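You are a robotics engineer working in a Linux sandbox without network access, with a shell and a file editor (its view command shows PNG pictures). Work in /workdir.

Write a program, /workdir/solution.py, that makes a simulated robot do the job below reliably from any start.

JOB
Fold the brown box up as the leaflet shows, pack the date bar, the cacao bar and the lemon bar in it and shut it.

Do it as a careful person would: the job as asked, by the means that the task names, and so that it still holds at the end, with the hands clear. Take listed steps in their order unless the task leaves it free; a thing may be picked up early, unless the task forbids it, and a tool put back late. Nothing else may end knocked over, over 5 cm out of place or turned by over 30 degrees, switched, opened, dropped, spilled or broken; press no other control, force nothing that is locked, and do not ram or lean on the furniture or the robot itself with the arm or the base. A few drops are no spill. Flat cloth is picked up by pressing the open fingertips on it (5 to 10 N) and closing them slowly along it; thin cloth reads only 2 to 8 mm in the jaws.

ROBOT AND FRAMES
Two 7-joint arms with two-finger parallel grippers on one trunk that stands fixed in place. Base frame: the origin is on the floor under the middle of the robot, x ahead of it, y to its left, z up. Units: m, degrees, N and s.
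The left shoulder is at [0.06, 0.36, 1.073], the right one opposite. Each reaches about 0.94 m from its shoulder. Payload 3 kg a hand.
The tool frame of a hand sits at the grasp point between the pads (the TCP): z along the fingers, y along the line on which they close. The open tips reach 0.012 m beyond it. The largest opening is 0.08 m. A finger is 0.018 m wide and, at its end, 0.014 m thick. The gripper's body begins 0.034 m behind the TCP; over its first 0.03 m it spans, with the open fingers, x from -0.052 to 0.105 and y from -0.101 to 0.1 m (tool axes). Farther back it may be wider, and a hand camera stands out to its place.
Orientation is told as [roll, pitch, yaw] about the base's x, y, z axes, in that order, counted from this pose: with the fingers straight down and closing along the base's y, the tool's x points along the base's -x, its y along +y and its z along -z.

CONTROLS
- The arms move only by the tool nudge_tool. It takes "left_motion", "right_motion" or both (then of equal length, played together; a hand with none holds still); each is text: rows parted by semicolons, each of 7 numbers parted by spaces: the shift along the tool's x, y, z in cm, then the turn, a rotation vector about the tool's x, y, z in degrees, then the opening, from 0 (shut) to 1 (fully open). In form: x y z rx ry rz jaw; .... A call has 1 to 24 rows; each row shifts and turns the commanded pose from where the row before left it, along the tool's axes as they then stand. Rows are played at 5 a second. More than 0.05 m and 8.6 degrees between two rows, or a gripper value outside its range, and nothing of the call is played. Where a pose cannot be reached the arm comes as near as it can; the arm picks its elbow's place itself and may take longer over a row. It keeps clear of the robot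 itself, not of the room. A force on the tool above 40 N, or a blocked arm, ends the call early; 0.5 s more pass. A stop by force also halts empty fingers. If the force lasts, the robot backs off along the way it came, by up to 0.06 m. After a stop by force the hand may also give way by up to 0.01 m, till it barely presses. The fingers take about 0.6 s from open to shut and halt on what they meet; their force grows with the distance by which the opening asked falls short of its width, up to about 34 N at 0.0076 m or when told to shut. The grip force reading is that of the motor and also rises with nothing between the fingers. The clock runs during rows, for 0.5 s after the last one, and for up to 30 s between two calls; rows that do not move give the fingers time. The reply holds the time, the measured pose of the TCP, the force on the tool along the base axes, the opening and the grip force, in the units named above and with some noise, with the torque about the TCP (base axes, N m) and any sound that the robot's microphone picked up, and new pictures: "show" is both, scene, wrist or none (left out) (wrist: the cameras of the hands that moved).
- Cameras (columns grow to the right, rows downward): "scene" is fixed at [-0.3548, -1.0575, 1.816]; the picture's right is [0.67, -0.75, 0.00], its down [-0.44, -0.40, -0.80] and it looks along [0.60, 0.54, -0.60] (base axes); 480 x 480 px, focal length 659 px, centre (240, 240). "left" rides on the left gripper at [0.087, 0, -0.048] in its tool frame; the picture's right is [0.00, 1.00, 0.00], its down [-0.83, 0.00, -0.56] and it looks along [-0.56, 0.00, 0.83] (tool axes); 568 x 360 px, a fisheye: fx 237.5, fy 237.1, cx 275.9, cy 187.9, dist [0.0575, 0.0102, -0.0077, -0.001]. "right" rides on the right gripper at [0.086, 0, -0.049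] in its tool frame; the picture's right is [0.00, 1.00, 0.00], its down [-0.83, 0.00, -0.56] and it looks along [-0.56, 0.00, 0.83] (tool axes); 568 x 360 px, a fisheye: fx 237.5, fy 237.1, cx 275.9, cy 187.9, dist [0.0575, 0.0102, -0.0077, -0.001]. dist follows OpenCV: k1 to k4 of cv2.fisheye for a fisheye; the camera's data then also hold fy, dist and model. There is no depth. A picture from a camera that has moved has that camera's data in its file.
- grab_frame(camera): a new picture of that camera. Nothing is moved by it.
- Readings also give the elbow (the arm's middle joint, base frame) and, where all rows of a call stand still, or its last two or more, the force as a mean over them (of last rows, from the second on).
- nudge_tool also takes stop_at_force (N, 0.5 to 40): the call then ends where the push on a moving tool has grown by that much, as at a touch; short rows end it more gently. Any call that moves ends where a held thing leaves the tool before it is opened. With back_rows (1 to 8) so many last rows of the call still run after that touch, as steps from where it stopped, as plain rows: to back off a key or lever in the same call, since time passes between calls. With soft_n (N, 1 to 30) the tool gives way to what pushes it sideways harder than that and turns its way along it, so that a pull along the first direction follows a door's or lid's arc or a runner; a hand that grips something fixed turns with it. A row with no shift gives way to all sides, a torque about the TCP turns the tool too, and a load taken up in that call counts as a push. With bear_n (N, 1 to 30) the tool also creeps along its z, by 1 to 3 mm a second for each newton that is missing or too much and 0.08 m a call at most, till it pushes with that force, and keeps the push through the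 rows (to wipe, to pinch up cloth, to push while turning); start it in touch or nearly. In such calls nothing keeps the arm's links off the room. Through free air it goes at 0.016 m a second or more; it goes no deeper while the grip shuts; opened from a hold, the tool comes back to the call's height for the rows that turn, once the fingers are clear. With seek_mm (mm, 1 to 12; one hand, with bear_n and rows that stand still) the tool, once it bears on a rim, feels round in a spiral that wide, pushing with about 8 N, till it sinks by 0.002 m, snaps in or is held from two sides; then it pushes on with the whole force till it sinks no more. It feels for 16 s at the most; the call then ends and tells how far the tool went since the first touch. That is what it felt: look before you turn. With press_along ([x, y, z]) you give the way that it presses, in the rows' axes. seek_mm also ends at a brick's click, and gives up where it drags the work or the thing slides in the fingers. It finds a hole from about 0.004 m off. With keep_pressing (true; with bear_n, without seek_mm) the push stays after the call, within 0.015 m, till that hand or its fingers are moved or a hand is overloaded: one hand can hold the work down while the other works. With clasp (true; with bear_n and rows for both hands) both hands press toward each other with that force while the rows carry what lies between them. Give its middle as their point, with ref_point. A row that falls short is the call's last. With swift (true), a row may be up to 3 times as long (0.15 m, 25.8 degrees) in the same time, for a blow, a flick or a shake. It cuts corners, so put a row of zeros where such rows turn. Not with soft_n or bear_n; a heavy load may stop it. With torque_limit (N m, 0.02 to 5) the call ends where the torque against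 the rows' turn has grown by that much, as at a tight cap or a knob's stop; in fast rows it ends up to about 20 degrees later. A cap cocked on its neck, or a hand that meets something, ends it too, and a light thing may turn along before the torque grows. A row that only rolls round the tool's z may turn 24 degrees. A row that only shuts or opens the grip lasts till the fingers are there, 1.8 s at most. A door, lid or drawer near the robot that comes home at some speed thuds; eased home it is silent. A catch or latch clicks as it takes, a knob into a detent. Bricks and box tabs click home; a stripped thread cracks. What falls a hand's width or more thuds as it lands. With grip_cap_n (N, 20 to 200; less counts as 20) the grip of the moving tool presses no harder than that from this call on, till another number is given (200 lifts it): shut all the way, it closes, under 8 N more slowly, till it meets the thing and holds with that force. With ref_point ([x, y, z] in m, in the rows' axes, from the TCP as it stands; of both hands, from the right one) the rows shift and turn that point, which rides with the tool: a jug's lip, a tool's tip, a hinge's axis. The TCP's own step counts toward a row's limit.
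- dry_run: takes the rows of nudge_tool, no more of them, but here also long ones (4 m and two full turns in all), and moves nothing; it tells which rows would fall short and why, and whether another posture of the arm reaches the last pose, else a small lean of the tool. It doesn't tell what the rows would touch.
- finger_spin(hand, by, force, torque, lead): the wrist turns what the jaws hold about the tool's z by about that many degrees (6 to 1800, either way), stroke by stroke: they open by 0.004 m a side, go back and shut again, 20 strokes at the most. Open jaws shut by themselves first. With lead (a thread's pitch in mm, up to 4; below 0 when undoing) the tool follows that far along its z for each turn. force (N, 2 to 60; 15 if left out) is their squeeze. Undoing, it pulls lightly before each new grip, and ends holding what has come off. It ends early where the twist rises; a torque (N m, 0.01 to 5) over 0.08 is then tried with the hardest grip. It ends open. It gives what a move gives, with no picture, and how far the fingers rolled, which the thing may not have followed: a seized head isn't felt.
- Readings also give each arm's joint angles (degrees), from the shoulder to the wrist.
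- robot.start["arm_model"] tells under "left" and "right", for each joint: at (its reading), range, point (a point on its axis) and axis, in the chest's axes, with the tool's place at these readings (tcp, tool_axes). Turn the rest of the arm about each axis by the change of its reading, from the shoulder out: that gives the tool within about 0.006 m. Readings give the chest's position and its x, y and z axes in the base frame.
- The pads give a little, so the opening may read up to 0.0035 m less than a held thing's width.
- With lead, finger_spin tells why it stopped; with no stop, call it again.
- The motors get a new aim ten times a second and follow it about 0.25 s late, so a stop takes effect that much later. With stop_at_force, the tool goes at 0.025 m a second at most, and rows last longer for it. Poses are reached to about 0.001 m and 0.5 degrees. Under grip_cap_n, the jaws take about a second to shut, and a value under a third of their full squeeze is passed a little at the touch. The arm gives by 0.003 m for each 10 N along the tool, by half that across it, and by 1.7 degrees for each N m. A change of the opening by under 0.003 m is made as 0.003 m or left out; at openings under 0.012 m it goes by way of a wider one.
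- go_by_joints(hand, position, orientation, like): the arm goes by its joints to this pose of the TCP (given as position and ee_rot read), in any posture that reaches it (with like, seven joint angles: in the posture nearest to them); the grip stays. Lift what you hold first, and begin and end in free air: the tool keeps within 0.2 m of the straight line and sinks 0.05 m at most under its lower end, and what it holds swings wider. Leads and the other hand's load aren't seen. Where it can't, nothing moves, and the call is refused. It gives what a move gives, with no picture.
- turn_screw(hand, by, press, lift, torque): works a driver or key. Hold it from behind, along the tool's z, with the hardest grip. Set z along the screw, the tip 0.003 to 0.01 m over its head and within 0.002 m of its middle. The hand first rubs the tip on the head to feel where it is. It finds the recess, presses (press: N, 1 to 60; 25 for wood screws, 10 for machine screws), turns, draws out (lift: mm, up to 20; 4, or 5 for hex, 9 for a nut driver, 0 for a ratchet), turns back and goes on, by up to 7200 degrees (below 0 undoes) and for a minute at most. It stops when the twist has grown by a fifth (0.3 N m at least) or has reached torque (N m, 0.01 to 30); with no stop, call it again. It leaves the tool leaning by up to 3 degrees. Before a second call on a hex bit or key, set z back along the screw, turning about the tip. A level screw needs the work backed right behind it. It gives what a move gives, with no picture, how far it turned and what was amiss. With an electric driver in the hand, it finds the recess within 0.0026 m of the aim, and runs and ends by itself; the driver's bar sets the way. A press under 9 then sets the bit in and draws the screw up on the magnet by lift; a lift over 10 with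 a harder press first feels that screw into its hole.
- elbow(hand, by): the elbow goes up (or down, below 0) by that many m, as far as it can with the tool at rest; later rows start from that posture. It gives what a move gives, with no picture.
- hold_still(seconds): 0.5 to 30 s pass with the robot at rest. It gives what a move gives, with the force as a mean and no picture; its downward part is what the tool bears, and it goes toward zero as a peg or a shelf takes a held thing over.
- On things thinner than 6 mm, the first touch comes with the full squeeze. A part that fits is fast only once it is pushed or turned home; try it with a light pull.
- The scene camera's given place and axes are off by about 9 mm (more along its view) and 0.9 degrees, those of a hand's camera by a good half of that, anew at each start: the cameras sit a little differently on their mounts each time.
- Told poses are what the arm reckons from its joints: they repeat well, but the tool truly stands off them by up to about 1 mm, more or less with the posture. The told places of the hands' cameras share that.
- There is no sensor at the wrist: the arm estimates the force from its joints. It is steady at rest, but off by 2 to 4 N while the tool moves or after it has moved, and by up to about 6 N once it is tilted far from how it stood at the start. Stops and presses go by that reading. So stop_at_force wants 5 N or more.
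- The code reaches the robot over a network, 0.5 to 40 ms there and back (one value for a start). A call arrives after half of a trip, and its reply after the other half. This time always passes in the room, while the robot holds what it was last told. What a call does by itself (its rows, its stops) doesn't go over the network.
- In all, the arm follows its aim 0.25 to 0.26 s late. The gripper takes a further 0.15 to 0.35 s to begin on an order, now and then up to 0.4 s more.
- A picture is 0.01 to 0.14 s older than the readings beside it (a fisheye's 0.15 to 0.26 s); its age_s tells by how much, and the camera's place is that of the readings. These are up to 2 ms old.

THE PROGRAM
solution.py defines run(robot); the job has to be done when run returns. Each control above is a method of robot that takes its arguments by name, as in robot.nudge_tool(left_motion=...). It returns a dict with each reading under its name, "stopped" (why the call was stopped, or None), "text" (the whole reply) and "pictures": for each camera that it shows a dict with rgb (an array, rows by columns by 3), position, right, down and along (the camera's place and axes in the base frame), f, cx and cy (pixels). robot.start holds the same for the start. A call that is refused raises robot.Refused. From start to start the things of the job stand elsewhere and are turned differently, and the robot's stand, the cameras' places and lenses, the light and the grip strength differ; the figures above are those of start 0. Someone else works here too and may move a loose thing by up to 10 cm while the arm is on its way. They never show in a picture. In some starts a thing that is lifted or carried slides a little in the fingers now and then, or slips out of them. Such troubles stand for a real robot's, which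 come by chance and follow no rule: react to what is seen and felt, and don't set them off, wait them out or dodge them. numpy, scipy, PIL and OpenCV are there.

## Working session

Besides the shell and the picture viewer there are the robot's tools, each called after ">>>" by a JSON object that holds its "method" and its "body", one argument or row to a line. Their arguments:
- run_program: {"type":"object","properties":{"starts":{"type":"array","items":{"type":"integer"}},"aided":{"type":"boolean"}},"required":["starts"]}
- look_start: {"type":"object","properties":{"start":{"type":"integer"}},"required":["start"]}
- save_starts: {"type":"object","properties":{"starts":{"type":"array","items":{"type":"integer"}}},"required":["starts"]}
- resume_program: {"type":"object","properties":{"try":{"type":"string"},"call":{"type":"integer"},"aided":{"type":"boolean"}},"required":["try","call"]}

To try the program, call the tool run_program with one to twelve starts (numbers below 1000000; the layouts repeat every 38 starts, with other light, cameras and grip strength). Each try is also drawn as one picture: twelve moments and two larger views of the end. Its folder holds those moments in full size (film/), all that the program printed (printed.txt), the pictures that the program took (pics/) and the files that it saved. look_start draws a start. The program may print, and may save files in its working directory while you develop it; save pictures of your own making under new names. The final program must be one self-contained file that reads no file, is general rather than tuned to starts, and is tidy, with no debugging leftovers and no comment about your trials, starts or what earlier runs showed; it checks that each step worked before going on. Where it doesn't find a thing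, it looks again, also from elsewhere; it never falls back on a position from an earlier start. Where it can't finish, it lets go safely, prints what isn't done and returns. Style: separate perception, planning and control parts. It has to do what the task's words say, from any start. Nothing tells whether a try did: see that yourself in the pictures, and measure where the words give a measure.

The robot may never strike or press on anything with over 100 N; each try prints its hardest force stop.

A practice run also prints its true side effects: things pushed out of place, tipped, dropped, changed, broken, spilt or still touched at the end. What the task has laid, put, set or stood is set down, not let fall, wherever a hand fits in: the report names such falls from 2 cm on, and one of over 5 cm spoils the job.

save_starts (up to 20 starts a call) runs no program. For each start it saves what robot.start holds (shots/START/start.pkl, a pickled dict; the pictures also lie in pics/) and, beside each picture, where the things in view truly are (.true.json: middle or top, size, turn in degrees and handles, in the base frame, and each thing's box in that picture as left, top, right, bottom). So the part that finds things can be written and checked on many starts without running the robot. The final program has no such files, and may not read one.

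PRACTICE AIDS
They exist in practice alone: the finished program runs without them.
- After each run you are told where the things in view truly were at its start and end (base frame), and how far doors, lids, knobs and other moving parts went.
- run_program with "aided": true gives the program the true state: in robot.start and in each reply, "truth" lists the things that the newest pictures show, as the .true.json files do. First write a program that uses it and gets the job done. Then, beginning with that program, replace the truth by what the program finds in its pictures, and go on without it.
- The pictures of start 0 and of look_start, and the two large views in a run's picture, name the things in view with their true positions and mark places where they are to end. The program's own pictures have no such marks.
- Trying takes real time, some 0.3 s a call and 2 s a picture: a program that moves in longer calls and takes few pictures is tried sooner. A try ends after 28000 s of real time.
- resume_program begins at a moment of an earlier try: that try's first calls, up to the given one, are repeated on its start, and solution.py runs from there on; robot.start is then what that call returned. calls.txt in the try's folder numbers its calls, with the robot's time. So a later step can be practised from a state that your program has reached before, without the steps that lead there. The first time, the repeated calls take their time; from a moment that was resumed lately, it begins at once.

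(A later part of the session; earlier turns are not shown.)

>>> {"method": "run_program", "body": {
  "starts": [2,3,12,7,9],
  "aided": true
}}

```text
start 2: the program ran to its end; ended at 37 s after 25 calls; force stops 0; side effects: none; picture: runs/026_start2/film.png
truly, at the start (base frame, m): brown box middle [0.679, -0.195, 0.741], turned -170.0 degrees; date bar middle [0.604, 0.109, 0.749], turned 53.0 degrees; brown box inside top [0.679, -0.196, 0.743], turned -170.0 degrees; cacao bar middle [0.699, 0.087, 0.749], turned 9.0 degrees; lemon bar middle [0.816, 0.107, 0.749], turned 55.0 degrees; pothos cutting middle [0.669, 0.285, 0.824], turned -20.0 degrees; brown box right side middle [0.577, -0.212, 0.741], turned to 0.0 degrees (shut 90.0, open 0.0); brown box right front ear middle [0.561, -0.119, 0.741], turned to -0.0 degrees (shut 90.0, open 0.0); pothos cutting middle [0.723, 0.285, 0.824], turned 20.0 degrees; brown box right back ear middle [0.594, -0.304, 0.741], turned to 0.0 degrees (shut 90.0, open 0.0); glass tube middle [0.669, 0.375, 0.813], turned -90.0 degrees; pothos cutting middle [0.777, 0.285, 0.824], turned -5.0 degrees; glass tube middle [0.723, 0.375, 0.813], turned -90.0 degrees; brown box front wall middle [0.663, -0.103, 0.741], turned to -0.0 degrees (shut 90.0, open 0.0); brown box wall top middle [0.659, -0.078, 0.741], turned to -0.0 degrees (shut 90.0, open 0.0); brown box inner wall middle [0.654, -0.054, 0.741], turned to 0.0 degrees (shut 90.0, open 0.0)
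truly, at the end (base frame, m): brown box middle [0.679, -0.195, 0.741], turned -170.0 degrees; date bar middle [0.604, 0.109, 0.749], turned 53.0 degrees; brown box inside top [0.679, -0.196, 0.743], turned -170.0 degrees; cacao bar middle [0.7, 0.087, 0.749], turned 9.0 degrees; lemon bar middle [0.816, 0.107, 0.749], turned 55.0 degrees; pothos cutting middle [0.831, 0.285, 0.824], turned 10.0 degrees; pothos cutting middle [0.777, 0.285, 0.824], turned -5.0 degrees; cutting holder middle [0.75, 0.285, 0.777], turned -90.0 degrees; brown box left front ear middle [0.764, -0.083, 0.741], turned to -0.0 degrees (shut 90.0, open 0.0); pothos cutting middle [0.669, 0.285, 0.824], turned -20.0 degrees; box leaflet middle [0.995, -0.062, 0.873], turned -89.0 degrees; brown box inner wall middle [0.654, -0.054, 0.741], turned to 0.0 degrees (shut 90.0, open 0.0); brown box wall top middle [0.659, -0.078, 0.741], turned to -0.0 degrees (shut 90.0, open 0.0); brown box right lid wing middle [0.619, -0.392, 0.741], turned to 0.0 degrees (shut 90.0, open 0.0); glass tube middle [0.777, 0.375, 0.813], turned -90.0 degrees; brown box front wall middle [0.663, -0.103, 0.741], turned to -0.0 degrees (shut 90.0, open 0.0)
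truly, parts that move: brown box right side turns from 90 (shut) to 0 (open) degrees: 0 at the start, 0 to 0 on the way, 0 at the end; brown box right front ear turns from 90 (shut) to 0 (open) degrees: -0 at the start, -0 to -0 on the way, -0 at the end; brown box right back ear turns from 90 (shut) to 0 (open) degrees: 0 at the start, 0 to 0 on the way, 0 at the end; brown box front wall turns from 90 (shut) to 0 (open) degrees: -0 at the start, -0 to -0 on the way, -0 at the end; brown box wall top turns from 90 (shut) to 0 (open) degrees: -0 at the start, -0 to -0 on the way, -0 at the end; brown box inner wall turns from 90 (shut) to 0 (open) degrees: 0 at the start, 0 to 0 on the way, 0 at the end; brown box right lid wing turns from 90 (shut) to 0 (open) degrees: 0 at the start, 0 to 0 on the way, 0 at the end; brown box lid flap turns from 90 (shut) to 0 (open) degrees: 0 at the start, 0 to 0 on the way, 0 at the end
    SEE [0.679, -0.195, 0.741] -170.0 0 
g 32
date (604.0, 109.0, 53.0 deg)
picked    t 9.0 | l e(0.0 -0.5 -1.1) F(1.5 -0.9 0.9) w32.0 g4 | r e(-0.6 -0.6 0.3) F(-1.1 0.0 0.2) w79.9 g0
4.3
lifted    t 11.2 | l e(0.2 -0.5 -0.4) F(1.1 0.1 0.8) w32.0 g5 | r e(-0.6 -0.7 0.3) F(-0.6 -0.4 0.2) w79.9 g0
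4.8
    SEE [0.679, -0.195, 0.741] -170.0 0 
     BAR date [0.604, 0.109, 0.81] 53.0 0 [0.034, 0.095, 0.019]
    SEE [0.679, -0.195, 0.741] -170.0 0 
     BAR date [0.604, 0.109, 0.749] 53.0 0 [0.034, 0.095, 0.019]
cacao (699.0, 87.0, 9.0 deg)
  > stopped in row 6 (left hand): the held thing left the tool; the commanded pose is now the measured one
picked    t 20.1 | l e(0.0 0.0 0.0) F(1.2 -1.5 1.7) w30.4 g24 | r e(-0.6 -0.7 0.3) F(-0.3 -0.9 -0.6) w79.9 g0
23.8
lifted    t 22.2 | l e(-0.1 0.0 -0.2) F(-0.4 -0.1 -1.0) w30.4 g24 | r e(-0.6 -0.6 0.3) F(0.2 -1.1 0.0) w79.9 g0
23.9
    SEE [0.679, -0.195, 0.741] -170.0 0 
     BAR cacao [0.699, 0.087, 0.808] 9.0 0 [0.034, 0.095, 0.019]
    SEE [0.679, -0.195, 0.741] -170.0 0 
     BAR cacao [0.7, 0.087, 0.749] 9.0 0 [0.034, 0.095, 0.019]
lemon (816.0, 107.0, 55.0 deg)
  > stopped in row 6 (left hand): the held thing left the tool; the commanded pose is now the measured one
picked    t 31.3 | l e(0.0 0.0 0.0) F(1.5 2.5 -0.1) w31.0 g24 | r e(-0.6 -0.6 0.3) F(-0.8 -0.6 0.7) w79.9 g0
24.5
lifted    t 33.6 | l e(0.5 0.2 -0.3) F(1.3 -0.2 -2.0) w31.0 g25 | r e(-0.6 -0.6 0.3) F(-0.9 -0.6 0.5) w79.9 g0
24.7
    SEE [0.679, -0.195, 0.741] -170.0 0 
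     BAR lemon [0.817, 0.107, 0.809] 55.0 0 [0.034, 0.095, 0.019]
    SEE [0.679, -0.195, 0.741] -170.0 0 
     BAR lemon [0.816, 0.107, 0.749] 55.0 0 [0.034, 0.095, 0.019]

start 3: the program ran to its end; ended at 35 s after 25 calls; force stops 0; side effects: none; picture: runs/026_start3/film.png
truly, at the start (base frame, m): brown box middle [0.736, -0.271, 0.741], turned 151.0 degrees; date bar middle [0.596, 0.132, 0.749], turned 150.0 degrees; brown box inside top [0.736, -0.273, 0.743], turned 151.0 degrees; cacao bar middle [0.81, 0.029, 0.749], turned 3.0 degrees; lemon bar middle [0.609, 0.006, 0.749], turned 179.0 degrees; pothos cutting middle [0.669, 0.235, 0.824], turned -20.0 degrees; brown box right lid wing middle [0.565, -0.386, 0.741], turned to 0.0 degrees (shut 90.0, open 0.0); brown box right back ear middle [0.601, -0.302, 0.741], turned to 0.0 degrees (shut 90.0, open 0.0); pothos cutting middle [0.723, 0.235, 0.824], turned 20.0 degrees; glass tube middle [0.669, 0.325, 0.813], turned -90.0 degrees; brown box right side middle [0.646, -0.221, 0.741], turned to 0.0 degrees (shut 90.0, open 0.0); brown box lid middle [0.648, -0.429, 0.741], turned to 0.0 degrees (shut 90.0, open 0.0); glass tube middle [0.723, 0.325, 0.813], turned -90.0 degrees; pothos cutting middle [0.777, 0.235, 0.824], turned -5.0 degrees; brown box back wall middle [0.691, -0.353, 0.741], turned to -0.0 degrees (shut 90.0, open 0.0); cutting holder middle [0.75, 0.235, 0.777], turned -90.0 degrees
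truly, at the end (base frame, m): brown box middle [0.736, -0.271, 0.741], turned 151.0 degrees; date bar middle [0.597, 0.132, 0.749], turned 150.0 degrees; brown box inside top [0.736, -0.273, 0.743], turned 151.0 degrees; cacao bar middle [0.81, 0.029, 0.749], turned 3.0 degrees; lemon bar middle [0.609, 0.005, 0.749], turned 179.0 degrees; brown box right front ear middle [0.693, -0.138, 0.741], turned to -0.0 degrees (shut 90.0, open 0.0); brown box lid flap middle [0.607, -0.502, 0.741], turned to 0.0 degrees (shut 90.0, open 0.0); brown box right side middle [0.646, -0.221, 0.741], turned to 0.0 degrees (shut 90.0, open 0.0); brown box right lid wing middle [0.565, -0.386, 0.741], turned to 0.0 degrees (shut 90.0, open 0.0); brown box lid middle [0.648, -0.429, 0.741], turned to 0.0 degrees (shut 90.0, open 0.0); pothos cutting middle [0.723, 0.235, 0.824], turned 20.0 degrees; brown box inner wall middle [0.806, -0.147, 0.741], turned to 0.0 degrees (shut 90.0, open 0.0); brown box wall top middle [0.794, -0.168, 0.741], turned to -0.0 degrees (shut 90.0, open 0.0); brown box front wall middle [0.782, -0.19, 0.741], turned to -0.0 degrees (shut 90.0, open 0.0); cutting holder middle [0.75, 0.235, 0.777], turned -90.0 degrees; pothos cutting middle [0.777, 0.235, 0.824], turned -5.0 degrees
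truly, parts that move: brown box right lid wing turns from 90 (shut) to 0 (open) degrees: 0 at the start, 0 to 0 on the way, 0 at the end; brown box right back ear turns from 90 (shut) to 0 (open) degrees: 0 at the start, 0 to 0 on the way, 0 at the end; brown box right side turns from 90 (shut) to 0 (open) degrees: 0 at the start, 0 to 0 on the way, 0 at the end; brown box lid turns from 90 (shut) to 0 (open) degrees: 0 at the start, 0 to 0 on the way, 0 at the end; brown box back wall turns from 90 (shut) to 0 (open) degrees: -0 at the start, -0 to -0 on the way, -0 at the end; brown box lid flap turns from 90 (shut) to 0 (open) degrees: 0 at the start, 0 to 0 on the way, 0 at the end; brown box left lid wing turns from 90 (shut) to 0 (open) degrees: 0 at the start, 0 to 0 on the way, 0 at the end; brown box inner wall turns from 90 (shut) to 0 (open) degrees: 0 at the start, 0 to 0 on the way, 0 at the end
    SEE [0.736, -0.271, 0.741] 151.0 0 
g 29.5
date (596.0, 132.0, 150.0 deg)
picked    t 9.5 | l e(0.3 -0.7 -0.3) F(-0.5 -1.3 -1.1) w31.3 g8 | r e(0.0 -0.1 -0.4) F(0.7 2.5 2.7) w80.0 g0
8.5
lifted    t 11.6 | l e(0.2 -0.5 -0.3) F(-0.4 -0.6 -1.3) w31.3 g8 | r e(0.0 0.0 -0.4) F(1.0 2.3 2.9) w80.0 g0
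8.3
    SEE [0.736, -0.271, 0.741] 151.0 0 
     BAR date [0.597, 0.132, 0.81] 150.0 0 [0.034, 0.095, 0.019]
    SEE [0.736, -0.271, 0.741] 151.0 0 
     BAR date [0.597, 0.132, 0.749] 150.0 0 [0.034, 0.095, 0.019]
cacao (810.0, 29.0, 3.0 deg)
  > left hand out of reach, approached as far as the arm can: row 23 (row 23: the arm is stretched; short by 0.012 m and 7.0 degrees)
  > left hand out of reach, approached as far as the arm can: row 2 (row 2: the arm is stretched; short by 0.011 m and 1.0 degrees)
  > left hand out of reach, approached as far as the arm can: row 2 (row 2: the arm is stretched; short by 0.019 m and 1.0 degrees)
picked    t 21.6 | l e(0.0 0.0 0.0) F(0.4 -2.2 0.1) w56.3 g0 | r e(-0.2 -0.1 -0.3) F(0.7 2.3 2.4) w80.0 g0
0.1
  > left hand out of reach, approached as far as the arm can: row 1 (row 1: the arm is stretched; short by 0.016 m and 2.0 degrees)
lifted    t 22.8 | l e(0.0 0.0 0.0) F(0.6 -1.9 -0.2) w29.3 g0 | r e(0.0 -0.1 -0.4) F(1.2 2.2 2.3) w80.0 g0
0.0
    SEE [0.736, -0.271, 0.741] 151.0 0 
     BAR cacao [0.81, 0.029, 0.749] 3.0 0 [0.034, 0.095, 0.019]
  > left hand out of reach, approached as far as the arm can: row 1 (row 1: the arm is stretched; short by 0.01 m and 0.0 degrees)
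    SEE [0.736, -0.271, 0.741] 151.0 0 
     BAR cacao [0.81, 0.029, 0.749] 3.0 0 [0.034, 0.095, 0.019]
lemon (609.0, 6.0, 179.0 deg)
picked    t 30.2 | l e(0.1 0.1 -0.4) F(-0.6 -1.5 0.1) w31.9 g11 | r e(0.0 -0.1 -0.4) F(1.0 2.2 1.3) w80.0 g0
10.6
lifted    t 32.3 | l e(0.0 0.0 -0.3) F(-0.5 -1.0 -0.3) w31.9 g10 | r e(0.0 -0.1 -0.4) F(1.7 1.7 1.1) w80.0 g0
10.4
    SEE [0.736, -0.271, 0.741] 151.0 0 
     BAR lemon [0.609, 0.005, 0.809] 179.0 0 [0.034, 0.095, 0.019]
    SEE [0.736, -0.271, 0.741] 151.0 0 
     BAR lemon [0.609, 0.005, 0.749] 179.0 0 [0.034, 0.095, 0.019]

start 12: the program ran to its end; ended at 35 s after 25 calls; force stops 0; side effects: none; picture: runs/026_start12/film.png
truly, at the start (base frame, m): brown box middle [0.712, -0.254, 0.741], turned 165.0 degrees; date bar middle [0.612, 0.065, 0.749], turned -126.0 degrees; brown box inside top [0.712, -0.255, 0.743], turned 165.0 degrees; cacao bar middle [0.824, 0.116, 0.749], turned 7.0 degrees; lemon bar middle [0.785, 0.004, 0.749], turned 67.0 degrees; pothos cutting middle [0.669, 0.235, 0.824], turned -20.0 degrees; pothos cutting middle [0.723, 0.235, 0.824], turned 20.0 degrees; pothos cutting middle [0.777, 0.235, 0.824], turned -5.0 degrees; glass tube middle [0.669, 0.325, 0.813], turned -90.0 degrees; glass tube middle [0.723, 0.325, 0.813], turned -90.0 degrees; pothos cutting middle [0.831, 0.235, 0.824], turned 10.0 degrees; cutting holder middle [0.75, 0.235, 0.777], turned -90.0 degrees; glass tube middle [0.777, 0.325, 0.813], turned -90.0 degrees; glass tube middle [0.831, 0.325, 0.813], turned -90.0 degrees; brown box right back ear middle [0.589, -0.316, 0.741], turned to 0.0 degrees (shut 90.0, open 0.0); brown box right side middle [0.613, -0.227, 0.741],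 turned to 0.0 degrees (shut 90.0, open 0.0)
truly, at the end (base frame, m): brown box middle [0.712, -0.254, 0.741], turned 165.0 degrees; date bar middle [0.611, 0.065, 0.749], turned -126.0 degrees; brown box inside top [0.712, -0.255, 0.743], turned 165.0 degrees; cacao bar middle [0.823, 0.115, 0.749], turned 7.0 degrees; lemon bar middle [0.785, 0.004, 0.749], turned 67.0 degrees; brown box inner wall middle [0.75, -0.116, 0.741], turned to 0.0 degrees (shut 90.0, open 0.0); brown box wall top middle [0.743, -0.14, 0.741], turned to -0.0 degrees (shut 90.0, open 0.0); brown box front wall middle [0.737, -0.164, 0.741], turned to -0.0 degrees (shut 90.0, open 0.0); brown box left front ear middle [0.837, -0.189, 0.741], turned to -0.0 degrees (shut 90.0, open 0.0); brown box right front ear middle [0.638, -0.135, 0.741], turned to -0.0 degrees (shut 90.0, open 0.0); brown box right lid wing middle [0.574, -0.407, 0.741], turned to 0.0 degrees (shut 90.0, open 0.0); pothos cutting middle [0.778, 0.243, 0.824], turned -2.0 degrees; box leaflet middle [1.007, -0.098, 0.873], turned -83.0 degrees; cutting holder middle [0.751, 0.242, 0.777], turned -87.0 degrees; pothos cutting middle [0.724, 0.24, 0.824], turned 23.0 degrees; brown box lid flap middle [0.643, -0.509, 0.741], turned to 0.0 degrees (shut 90.0, open 0.0)
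truly, parts that move: brown box right back ear turns from 90 (shut) to 0 (open) degrees: 0 at the start, 0 to 0 on the way, 0 at the end; brown box right side turns from 90 (shut) to 0 (open) degrees: 0 at the start, 0 to 0 on the way, 0 at the end; brown box right lid wing turns from 90 (shut) to 0 (open) degrees: 0 at the start, 0 to 0 on the way, 0 at the end; brown box lid flap turns from 90 (shut) to 0 (open) degrees: 0 at the start, 0 to 0 on the way, 0 at the end; brown box lid turns from 90 (shut) to 0 (open) degrees: 0 at the start, 0 to 0 on the way, 0 at the end; brown box back wall turns from 90 (shut) to 0 (open) degrees: -0 at the start, -0 to -0 on the way, -0 at the end; brown box left lid wing turns from 90 (shut) to 0 (open) degrees: 0 at the start, 0 to 0 on the way, 0 at the end; brown box right front ear turns from 90 (shut) to 0 (open) degrees: -0 at the start, -0 to -0 on the way, -0 at the end
    SEE [0.712, -0.254, 0.741] 165.0 0 
g 27
date (612.0, 65.0, -126.0 deg)
picked    t 9.4 | l e(-0.5 -0.9 -0.7) F(-0.3 -0.2 -1.3) w29.9 g13 | r e(0.5 -0.4 0.2) F(-0.5 1.3 1.8) w80.0 g0
13.1
lifted    t 11.6 | l e(-0.8 -0.4 -0.7) F(-1.4 1.7 -2.3) w29.9 g13 | r e(0.5 -0.4 0.2) F(-0.1 0.7 1.8) w80.0 g0
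13.3
    SEE [0.712, -0.254, 0.741] 165.0 0 
     BAR date [0.612, 0.064, 0.809] -126.0 0 [0.034, 0.095, 0.019]
    SEE [0.712, -0.254, 0.741] 165.0 0 
     BAR date [0.611, 0.065, 0.749] -126.0 0 [0.034, 0.095, 0.019]
cacao (824.0, 116.0, 7.0 deg)
picked    t 21.7 | l e(-1.0 0.9 0.9) F(-1.0 -0.7 0.1) w31.0 g18 | r e(0.5 -0.4 0.2) F(0.0 1.4 1.0) w80.0 g0
17.6
lifted    t 23.9 | l e(-0.1 -0.5 0.7) F(0.1 -1.0 -0.7) w31.0 g18 | r e(0.4 -0.6 0.2) F(-0.1 -0.6 1.4) w80.0 g0
18.5
    SEE [0.712, -0.254, 0.741] 165.0 0 
     BAR cacao [0.824, 0.114, 0.809] 7.0 0 [0.034, 0.095, 0.019]
    SEE [0.712, -0.254, 0.741] 165.0 0 
     BAR cacao [0.823, 0.115, 0.749] 7.0 0 [0.034, 0.095, 0.019]
lemon (785.0, 4.0, 67.0 deg)
  > left hand out of reach, approached as far as the arm can: row 4 (row 4: the arm is stretched; short by 0.011 m and 0.0 degrees)
  > left hand out of reach, approached as far as the arm can: row 2 (row 2: the arm is stretched; short by 0.009 m and 0.0 degrees)
picked    t 32.8 | l e(0.0 0.0 0.0) F(0.0 -1.1 -1.7) w56.0 g0 | r e(0.4 -0.5 0.1) F(-0.5 0.4 1.3) w80.0 g0
0.1
lifted    t 34.6 | l e(-2.2 1.3 0.2) F(-0.8 -0.3 -2.9) w27.0 g0 | r e(0.5 -0.4 0.2) F(1.3 0.0 0.8) w80.0 g0
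0.1
    SEE [0.712, -0.254, 0.741] 165.0 0 
     BAR lemon [0.785, 0.004, 0.749] 67.0 0 [0.034, 0.095, 0.019]
  > left hand out of reach, approached as far as the arm can: row 1 (row 1: the arm is stretched; short by 0.02 m and 0.0 degrees)
    SEE [0.712, -0.254, 0.741] 165.0 0 
     BAR lemon [0.785, 0.004, 0.749] 67.0 0 [0.034, 0.095, 0.019]

start 7: the program crashed; ended at 28 s after 23 calls; force stops 0; side effects: none; picture: runs/026_start7/film.png
truly, at the start (base frame, m): brown box middle [0.678, -0.197, 0.741], turned -163.0 degrees; date bar middle [0.577, 0.057, 0.749], turned 29.0 degrees; brown box inside top [0.679, -0.198, 0.743], turned -163.0 degrees; cacao bar middle [0.733, 0.074, 0.749], turned -79.0 degrees; lemon bar middle [0.852, 0.159, 0.749], turned 53.0 degrees; pothos cutting middle [0.669, 0.285, 0.824], turned -20.0 degrees; pothos cutting middle [0.723, 0.285, 0.824], turned 20.0 degrees; brown box right side middle [0.58, -0.228, 0.741], turned to 0.0 degrees (shut 90.0, open 0.0); pothos cutting middle [0.777, 0.285, 0.824], turned -5.0 degrees; brown box right back ear middle [0.608, -0.316, 0.741], turned to 0.0 degrees (shut 90.0, open 0.0); brown box back wall middle [0.706, -0.286, 0.741], turned to -0.0 degrees (shut 90.0, open 0.0); glass tube middle [0.669, 0.375, 0.813], turned -90.0 degrees; cutting holder middle [0.75, 0.285, 0.777], turned -90.0 degrees; glass tube middle [0.723, 0.375, 0.813], turned -90.0 degrees; brown box right front ear middle [0.551, -0.137, 0.741], turned to -0.0 degrees (shut 90.0, open 0.0); brown box front wall middle [0.65, -0.108, 0.741], turned to -0.0 degrees (shut 90.0, open 0.0)
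truly, at the end (base frame, m): brown box middle [0.678, -0.197, 0.741], turned -163.0 degrees; date bar middle [0.578, 0.028, 0.749], turned 29.0 degrees; brown box inside top [0.679, -0.198, 0.743], turned -163.0 degrees; cacao bar middle [0.733, 0.046, 0.749], turned -79.0 degrees; lemon bar middle [0.852, 0.159, 0.749], turned 53.0 degrees; pothos cutting middle [0.831, 0.285, 0.824], turned 10.0 degrees; pothos cutting middle [0.777, 0.285, 0.824], turned -5.0 degrees; pothos cutting middle [0.723, 0.285, 0.824], turned 20.0 degrees; cutting holder middle [0.75, 0.285, 0.777], turned -90.0 degrees; pothos cutting middle [0.669, 0.285, 0.824], turned -20.0 degrees; glass tube middle [0.831, 0.375, 0.813], turned -90.0 degrees; glass tube middle [0.777, 0.375, 0.813], turned -90.0 degrees; glass tube middle [0.723, 0.375, 0.813], turned -90.0 degrees; tube holder middle [0.75, 0.375, 0.755], turned -90.0 degrees; brown box right lid wing middle [0.645, -0.4, 0.741], turned to 0.0 degrees (shut 90.0, open 0.0); brown box left front ear middle [0.748, -0.075, 0.741], turned to -0.0 degrees (shut 90.0, open 0.0)
truly, parts that move: brown box right side turns from 90 (shut) to 0 (open) degrees: 0 at the start, 0 to 0 on the way, 0 at the end; brown box right back ear turns from 90 (shut) to 0 (open) degrees: 0 at the start, 0 to 0 on the way, 0 at the end; brown box back wall turns from 90 (shut) to 0 (open) degrees: -0 at the start, -0 to -0 on the way, -0 at the end; brown box right front ear turns from 90 (shut) to 0 (open) degrees: -0 at the start, -0 to -0 on the way, -0 at the end; brown box front wall turns from 90 (shut) to 0 (open) degrees: -0 at the start, -0 to -0 on the way, -0 at the end; brown box right lid wing turns from 90 (shut) to 0 (open) degrees: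 0 at the start, 0 to 0 on the way, 0 at the end; brown box lid flap turns from 90 (shut) to 0 (open) degrees: 0 at the start, 0 to 0 on the way, 0 at the end; brown box lid turns from 90 (shut) to 0 (open) degrees: 0 at the start, 0 to 0 on the way, 0 at the end
    SEE [0.678, -0.197, 0.741] -163.0 0 
d 3
date (577.0, 57.0, 29.0 deg)
over      t 8.9 | l e(-1.5 0.9 -0.7) F(-1.5 -0.7 0.9) w0.0 g16 | r e(-0.2 0.5 0.2) F(-0.2 -1.1 -0.6) w80.0 g0
pressed   t 10.2 | l e(-0.7 0.1 2.4) F(-2.7 1.7 8.7) w0.0 g16 | r e(-0.5 0.3 0.1) F(-0.1 -1.0 -0.5) w80.0 g0
dragged   t 11.5 | l e(-0.3 1.2 2.3) F(-0.5 3.0 7.8) w0.0 g16 | r e(-0.5 0.3 0.1) F(1.9 -0.8 1.3) w80.0 g0
    SEE [0.678, -0.197, 0.741] -163.0 0 
     BAR date [0.578, 0.028, 0.749] 29.0 0 [0.034, 0.095, 0.019]
cacao (733.0, 74.0, -79.0 deg)
over      t 18.9 | l e(-0.3 0.5 0.2) F(0.4 -0.9 -1.9) w0.0 g16 | r e(-0.3 0.1 0.3) F(0.1 -0.9 -0.5) w80.0 g0
pressed   t 20.2 | l e(0.6 0.2 2.9) F(-1.7 1.4 6.2) w0.0 g15 | r e(-0.4 0.1 0.4) F(0.0 -1.0 -0.5) w80.0 g0
dragged   t 21.6 | l e(0.9 1.2 2.6) F(-0.6 2.1 5.1) w0.0 g16 | r e(-0.4 0.1 0.4) F(0.4 -1.2 -1.1) w80.0 g0
    SEE [0.678, -0.197, 0.741] -163.0 0 
     BAR cacao [0.733, 0.046, 0.749] -79.0 0 [0.034, 0.095, 0.019]
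lemon (852.0, 159.0, 53.0 deg)
  > left hand out of reach, approached as far as the arm can: row 6 (row 6: the arm is stretched; short by 0.005 m and 0.0 degrees)
  > left hand out of reach, approached as far as the arm can: row 1 (row 1: the arm is stretched; short by 0.009 m and 0.0 degrees)
  > left hand out of reach, approached as far as the arm can: row 2 (row 2: the arm is stretched; short by 0.008 m and 0.0 degrees)
over      t 26.2 | l e(0.0 0.0 0.0) F(-2.1 -1.0 0.7) w0.0 g15 | r e(-0.2 0.2 0.3) F(2.0 -0.1 -1.1) w80.0 g0
  > left hand out of reach, approached as far as the arm can: row 7 (row 7: the arm is stretched; short by 0.004 m and 0.0 degrees)
Traceback (most recent call last):
  File "solution.py", line 579, in run
    arms.play({"left": [raised(p, -v)] * 3}, 3); report(job, "pressed")
    ~~~~~~~~~^^^^^^^^^^^^^^^^^^^^^^^^^^^^^^^^^^
  File "solution.py", line 282, in play
    self.reply = self.robot.nudge_tool(**motions, **options)
                 ~~~~~~~~~~~~~~~~~~~~~^^^^^^^^^^^^^^^^^^^^^^
Refused: row 1 steps farther than a row can; nothing moved

start 9: the program crashed; ended at 19 s after 16 calls; force stops 0; side effects: none; picture: runs/026_start9/film.png
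truly, at the start (base frame, m): brown box middle [0.666, -0.173, 0.741], turned -178.0 degrees; date bar middle [0.617, 0.122, 0.749], turned 123.0 degrees; brown box inside top [0.666, -0.175, 0.743], turned -178.0 degrees; cacao bar middle [0.859, 0.13, 0.749], turned 46.0 degrees; lemon bar middle [0.734, 0.106, 0.749], turned 115.0 degrees; pothos cutting middle [0.669, 0.285, 0.824], turned -20.0 degrees; pothos cutting middle [0.723, 0.285, 0.824], turned 20.0 degrees; glass tube middle [0.669, 0.375, 0.813], turned -90.0 degrees; pothos cutting middle [0.777, 0.285, 0.824], turned -5.0 degrees; brown box back wall middle [0.669, -0.266, 0.741], turned to -0.0 degrees (shut 90.0, open 0.0); brown box right back ear middle [0.567, -0.269, 0.741], turned to 0.0 degrees (shut 90.0, open 0.0); cutting holder middle [0.75, 0.285, 0.777], turned -90.0 degrees; brown box lid middle [0.672, -0.354, 0.741], turned to 0.0 degrees (shut 90.0, open 0.0); brown box right lid wing middle [0.579, -0.36, 0.741], turned to 0.0 degrees (shut 90.0, open 0.0); brown box inner wall middle [0.662, -0.031, 0.741], turned to 0.0 degrees (shut 90.0, open 0.0); glass tube middle [0.723, 0.375, 0.813], turned -90.0 degrees
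truly, at the end (base frame, m): brown box middle [0.666, -0.173, 0.741], turned -178.0 degrees; date bar middle [0.618, 0.092, 0.749], turned 123.0 degrees; brown box inside top [0.666, -0.175, 0.743], turned -178.0 degrees; cacao bar middle [0.859, 0.13, 0.749], turned 46.0 degrees; lemon bar middle [0.734, 0.106, 0.749], turned 115.0 degrees; pothos cutting middle [0.831, 0.285, 0.824], turned 10.0 degrees; pothos cutting middle [0.777, 0.285, 0.824], turned -5.0 degrees; pothos cutting middle [0.723, 0.285, 0.824], turned 20.0 degrees; cutting holder middle [0.75, 0.285, 0.777], turned -90.0 degrees; pothos cutting middle [0.669, 0.285, 0.824], turned -20.0 degrees; glass tube middle [0.831, 0.375, 0.813], turned -90.0 degrees; glass tube middle [0.777, 0.375, 0.813], turned -90.0 degrees; brown box left front ear middle [0.766, -0.075, 0.741], turned to -0.0 degrees (shut 90.0, open 0.0); brown box right lid wing middle [0.579, -0.36, 0.741], turned to 0.0 degrees (shut 90.0, open 0.0); brown box inner wall middle [0.662, -0.031, 0.741], turned to 0.0 degrees (shut 90.0, open 0.0); brown box lid flap middle [0.675, -0.438, 0.741], turned to 0.0 degrees (shut 90.0, open 0.0)
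truly, parts that move: brown box back wall turns from 90 (shut) to 0 (open) degrees: -0 at the start, -0 to -0 on the way, -0 at the end; brown box right back ear turns from 90 (shut) to 0 (open) degrees: 0 at the start, 0 to 0 on the way, 0 at the end; brown box lid turns from 90 (shut) to 0 (open) degrees: 0 at the start, 0 to 0 on the way, 0 at the end; brown box right lid wing turns from 90 (shut) to 0 (open) degrees: 0 at the start, 0 to 0 on the way, 0 at the end; brown box inner wall turns from 90 (shut) to 0 (open) degrees: 0 at the start, 0 to 0 on the way, 0 at the end; brown box lid flap turns from 90 (shut) to 0 (open) degrees: 0 at the start, 0 to 0 on the way, 0 at the end; brown box wall top turns from 90 (shut) to 0 (open) degrees: -0 at the start, -0 to -0 on the way, -0 at the end; brown box front wall turns from 90 (shut) to 0 (open) degrees: -0 at the start, -0 to -0 on the way, -0 at the end
    SEE [0.666, -0.173, 0.741] -178.0 0 
d 7
date (617.0, 122.0, 123.0 deg)
over      t 8.9 | l e(0.1 -0.1 0.4) F(0.2 -1.7 0.5) w0.0 g19 | r e(0.0 0.4 0.1) F(-0.8 1.0 2.3) w80.0 g0
pressed   t 10.6 | l e(0.8 0.2 5.2) F(-2.6 0.0 12.1) w0.0 g19 | r e(-0.4 0.2 0.2) F(1.0 -0.2 1.9) w80.0 g0
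dragged   t 11.9 | l e(1.9 -0.1 5.3) F(-0.5 0.5 11.5) w0.0 g18 | r e(-0.4 0.2 0.3) F(1.0 -0.8 1.6) w80.0 g0
    SEE [0.666, -0.173, 0.741] -178.0 0 
     BAR date [0.618, 0.092, 0.749] 123.0 0 [0.034, 0.095, 0.019]
cacao (859.0, 130.0, 46.0 deg)
  > left hand out of reach, approached as far as the arm can: row 9 (row 9: the arm is stretched; short by 0.037 m and 0.0 degrees)
  > left hand out of reach, approached as far as the arm can: row 1 (row 1: the arm is stretched; short by 0.018 m and 0.0 degrees)
  > left hand out of reach, approached as far as the arm can: row 2 (row 2: the arm is stretched; short by 0.01 m and 0.0 degrees)
over      t 17.6 | l e(0.0 0.0 0.0) F(0.7 -0.7 -1.1) w0.0 g18 | r e(-0.1 0.2 0.1) F(3.0 -0.1 2.5) w80.0 g0
  > left hand out of reach, approached as far as the arm can: row 4 (row 4: the arm is stretched; short by 0.004 m and 0.0 degrees)
Traceback (most recent call last):
  File "solution.py", line 579, in run
    arms.play({"left": [raised(p, -v)] * 3}, 3); report(job, "pressed")
    ~~~~~~~~~^^^^^^^^^^^^^^^^^^^^^^^^^^^^^^^^^^
  File "solution.py", line 282, in play
    self.reply = self.robot.nudge_tool(**motions, **options)
                 ~~~~~~~~~~~~~~~~~~~~~^^^^^^^^^^^^^^^^^^^^^^
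Refused: row 1 steps farther than a row can; nothing moved
```

```bash
cd /workdir; for r in runs/026*; do echo $r; grep -v SEE $r/printed.txt | cut -c1-100; done
```

```text
runs/026_start12
g 27
date (612.0, 65.0, -126.0 deg)
picked    t 9.4 | l e(-0.5 -0.9 -0.7) F(-0.3 -0.2 -1.3) w29.9 g13 | r e(0.5 -0.4 0.2) F(-0.5 1.3 1.8
13.1
lifted    t 11.6 | l e(-0.8 -0.4 -0.7) F(-1.4 1.7 -2.3) w29.9 g13 | r e(0.5 -0.4 0.2) F(-0.1 0.7 1.8
13.3
     BAR date [0.612, 0.064, 0.809] -126.0 0 [0.034, 0.095, 0.019]
     BAR date [0.611, 0.065, 0.749] -126.0 0 [0.034, 0.095, 0.019]
cacao (824.0, 116.0, 7.0 deg)
picked    t 21.7 | l e(-1.0 0.9 0.9) F(-1.0 -0.7 0.1) w31.0 g18 | r e(0.5 -0.4 0.2) F(0.0 1.4 1.0) w
17.6
lifted    t 23.9 | l e(-0.1 -0.5 0.7) F(0.1 -1.0 -0.7) w31.0 g18 | r e(0.4 -0.6 0.2) F(-0.1 -0.6 1.4
18.5
     BAR cacao [0.824, 0.114, 0.809] 7.0 0 [0.034, 0.095, 0.019]
     BAR cacao [0.823, 0.115, 0.749] 7.0 0 [0.034, 0.095, 0.019]
lemon (785.0, 4.0, 67.0 deg)
  > left hand out of reach, approached as far as the arm can: row 4 (row 4: the arm is stretched; sh
  > left hand out of reach, approached as far as the arm can: row 2 (row 2: the arm is stretched; sh
picked    t 32.8 | l e(0.0 0.0 0.0) F(0.0 -1.1 -1.7) w56.0 g0 | r e(0.4 -0.5 0.1) F(-0.5 0.4 1.3) w8
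0.1
lifted    t 34.6 | l e(-2.2 1.3 0.2) F(-0.8 -0.3 -2.9) w27.0 g0 | r e(0.5 -0.4 0.2) F(1.3 0.0 0.8) w
0.1
     BAR lemon [0.785, 0.004, 0.749] 67.0 0 [0.034, 0.095, 0.019]
  > left hand out of reach, approached as far as the arm can: row 1 (row 1: the arm is stretched; sh
     BAR lemon [0.785, 0.004, 0.749] 67.0 0 [0.034, 0.095, 0.019]
runs/026_start2
g 32
date (604.0, 109.0, 53.0 deg)
picked    t 9.0 | l e(0.0 -0.5 -1.1) F(1.5 -0.9 0.9) w32.0 g4 | r e(-0.6 -0.6 0.3) F(-1.1 0.0 0.2) w
4.3
lifted    t 11.2 | l e(0.2 -0.5 -0.4) F(1.1 0.1 0.8) w32.0 g5 | r e(-0.6 -0.7 0.3) F(-0.6 -0.4 0.2) 
4.8
     BAR date [0.604, 0.109, 0.81] 53.0 0 [0.034, 0.095, 0.019]
     BAR date [0.604, 0.109, 0.749] 53.0 0 [0.034, 0.095, 0.019]
cacao (699.0, 87.0, 9.0 deg)
  > stopped in row 6 (left hand): the held thing left the tool; the commanded pose is now the measur
picked    t 20.1 | l e(0.0 0.0 0.0) F(1.2 -1.5 1.7) w30.4 g24 | r e(-0.6 -0.7 0.3) F(-0.3 -0.9 -0.6)
23.8
lifted    t 22.2 | l e(-0.1 0.0 -0.2) F(-0.4 -0.1 -1.0) w30.4 g24 | r e(-0.6 -0.6 0.3) F(0.2 -1.1 0.
23.9
     BAR cacao [0.699, 0.087, 0.808] 9.0 0 [0.034, 0.095, 0.019]
     BAR cacao [0.7, 0.087, 0.749] 9.0 0 [0.034, 0.095, 0.019]
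lemon (816.0, 107.0, 55.0 deg)
  > stopped in row 6 (left hand): the held thing left the tool; the commanded pose is now the measur
picked    t 31.3 | l e(0.0 0.0 0.0) F(1.5 2.5 -0.1) w31.0 g24 | r e(-0.6 -0.6 0.3) F(-0.8 -0.6 0.7) 
24.5
lifted    t 33.6 | l e(0.5 0.2 -0.3) F(1.3 -0.2 -2.0) w31.0 g25 | r e(-0.6 -0.6 0.3) F(-0.9 -0.6 0.5
24.7
     BAR lemon [0.817, 0.107, 0.809] 55.0 0 [0.034, 0.095, 0.019]
     BAR lemon [0.816, 0.107, 0.749] 55.0 0 [0.034, 0.095, 0.019]
runs/026_start3
g 29.5
date (596.0, 132.0, 150.0 deg)
picked    t 9.5 | l e(0.3 -0.7 -0.3) F(-0.5 -1.3 -1.1) w31.3 g8 | r e(0.0 -0.1 -0.4) F(0.7 2.5 2.7) 
8.5
lifted    t 11.6 | l e(0.2 -0.5 -0.3) F(-0.4 -0.6 -1.3) w31.3 g8 | r e(0.0 0.0 -0.4) F(1.0 2.3 2.9) 
8.3
     BAR date [0.597, 0.132, 0.81] 150.0 0 [0.034, 0.095, 0.019]
     BAR date [0.597, 0.132, 0.749] 150.0 0 [0.034, 0.095, 0.019]
cacao (810.0, 29.0, 3.0 deg)
  > left hand out of reach, approached as far as the arm can: row 23 (row 23: the arm is stretched; 
  > left hand out of reach, approached as far as the arm can: row 2 (row 2: the arm is stretched; sh
  > left hand out of reach, approached as far as the arm can: row 2 (row 2: the arm is stretched; sh
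picked    t 21.6 | l e(0.0 0.0 0.0) F(0.4 -2.2 0.1) w56.3 g0 | r e(-0.2 -0.1 -0.3) F(0.7 2.3 2.4) w8
0.1
  > left hand out of reach, approached as far as the arm can: row 1 (row 1: the arm is stretched; sh
lifted    t 22.8 | l e(0.0 0.0 0.0) F(0.6 -1.9 -0.2) w29.3 g0 | r e(0.0 -0.1 -0.4) F(1.2 2.2 2.3) w8
0.0
     BAR cacao [0.81, 0.029, 0.749] 3.0 0 [0.034, 0.095, 0.019]
  > left hand out of reach, approached as far as the arm can: row 1 (row 1: the arm is stretched; sh
     BAR cacao [0.81, 0.029, 0.749] 3.0 0 [0.034, 0.095, 0.019]
lemon (609.0, 6.0, 179.0 deg)
picked    t 30.2 | l e(0.1 0.1 -0.4) F(-0.6 -1.5 0.1) w31.9 g11 | r e(0.0 -0.1 -0.4) F(1.0 2.2 1.3) 
10.6
lifted    t 32.3 | l e(0.0 0.0 -0.3) F(-0.5 -1.0 -0.3) w31.9 g10 | r e(0.0 -0.1 -0.4) F(1.7 1.7 1.1)
10.4
     BAR lemon [0.609, 0.005, 0.809] 179.0 0 [0.034, 0.095, 0.019]
     BAR lemon [0.609, 0.005, 0.749] 179.0 0 [0.034, 0.095, 0.019]
runs/026_start7
d 3
date (577.0, 57.0, 29.0 deg)
over      t 8.9 | l e(-1.5 0.9 -0.7) F(-1.5 -0.7 0.9) w0.0 g16 | r e(-0.2 0.5 0.2) F(-0.2 -1.1 -0.6)
pressed   t 10.2 | l e(-0.7 0.1 2.4) F(-2.7 1.7 8.7) w0.0 g16 | r e(-0.5 0.3 0.1) F(-0.1 -1.0 -0.5) 
dragged   t 11.5 | l e(-0.3 1.2 2.3) F(-0.5 3.0 7.8) w0.0 g16 | r e(-0.5 0.3 0.1) F(1.9 -0.8 1.3) w8
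     BAR date [0.578, 0.028, 0.749] 29.0 0 [0.034, 0.095, 0.019]
cacao (733.0, 74.0, -79.0 deg)
over      t 18.9 | l e(-0.3 0.5 0.2) F(0.4 -0.9 -1.9) w0.0 g16 | r e(-0.3 0.1 0.3) F(0.1 -0.9 -0.5) 
pressed   t 20.2 | l e(0.6 0.2 2.9) F(-1.7 1.4 6.2) w0.0 g15 | r e(-0.4 0.1 0.4) F(0.0 -1.0 -0.5) w8
dragged   t 21.6 | l e(0.9 1.2 2.6) F(-0.6 2.1 5.1) w0.0 g16 | r e(-0.4 0.1 0.4) F(0.4 -1.2 -1.1) w8
     BAR cacao [0.733, 0.046, 0.749] -79.0 0 [0.034, 0.095, 0.019]
lemon (852.0, 159.0, 53.0 deg)
  > left hand out of reach, approached as far as the arm can: row 6 (row 6: the arm is stretched; sh
  > left hand out of reach, approached as far as the arm can: row 1 (row 1: the arm is stretched; sh
  > left hand out of reach, approached as far as the arm can: row 2 (row 2: the arm is stretched; sh
over      t 26.2 | l e(0.0 0.0 0.0) F(-2.1 -1.0 0.7) w0.0 g15 | r e(-0.2 0.2 0.3) F(2.0 -0.1 -1.1) w
  > left hand out of reach, approached as far as the arm can: row 7 (row 7: the arm is stretched; sh
Traceback (most recent call last):
  File "solution.py", line 579, in run
    arms.play({"left": [raised(p, -v)] * 3}, 3); report(job, "pressed")
    ~~~~~~~~~^^^^^^^^^^^^^^^^^^^^^^^^^^^^^^^^^^
  File "solution.py", line 282, in play
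    self.reply = self.robot.nudge_tool(**motions, **options)
                 ~~~~~~~~~~~~~~~~~~~~~^^^^^^^^^^^^^^^^^^^^^^
Refused: row 1 steps farther than a row can; nothing moved
runs/026_start9
d 7
date (617.0, 122.0, 123.0 deg)
over      t 8.9 | l e(0.1 -0.1 0.4) F(0.2 -1.7 0.5) w0.0 g19 | r e(0.0 0.4 0.1) F(-0.8 1.0 2.3) w80.
pressed   t 10.6 | l e(0.8 0.2 5.2) F(-2.6 0.0 12.1) w0.0 g19 | r e(-0.4 0.2 0.2) F(1.0 -0.2 1.9) w8
dragged   t 11.9 | l e(1.9 -0.1 5.3) F(-0.5 0.5 11.5) w0.0 g18 | r e(-0.4 0.2 0.3) F(1.0 -0.8 1.6) w
     BAR date [0.618, 0.092, 0.749] 123.0 0 [0.034, 0.095, 0.019]
cacao (859.0, 130.0, 46.0 deg)
  > left hand out of reach, approached as far as the arm can: row 9 (row 9: the arm is stretched; sh
  > left hand out of reach, approached as far as the arm can: row 1 (row 1: the arm is stretched; sh
  > left hand out of reach, approached as far as the arm can: row 2 (row 2: the arm is stretched; sh
over      t 17.6 | l e(0.0 0.0 0.0) F(0.7 -0.7 -1.1) w0.0 g18 | r e(-0.1 0.2 0.1) F(3.0 -0.1 2.5) w8
  > left hand out of reach, approached as far as the arm can: row 4 (row 4: the arm is stretched; sh
Traceback (most recent call last):
  File "solution.py", line 579, in run
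    arms.play({"left": [raised(p, -v)] * 3}, 3); report(job, "pressed")
    ~~~~~~~~~^^^^^^^^^^^^^^^^^^^^^^^^^^^^^^^^^^
  File "solution.py", line 282, in play
    self.reply = self.robot.nudge_tool(**motions, **options)
                 ~~~~~~~~~~~~~~~~~~~~~^^^^^^^^^^^^^^^^^^^^^^
Refused: row 1 steps farther than a row can; nothing moved
```

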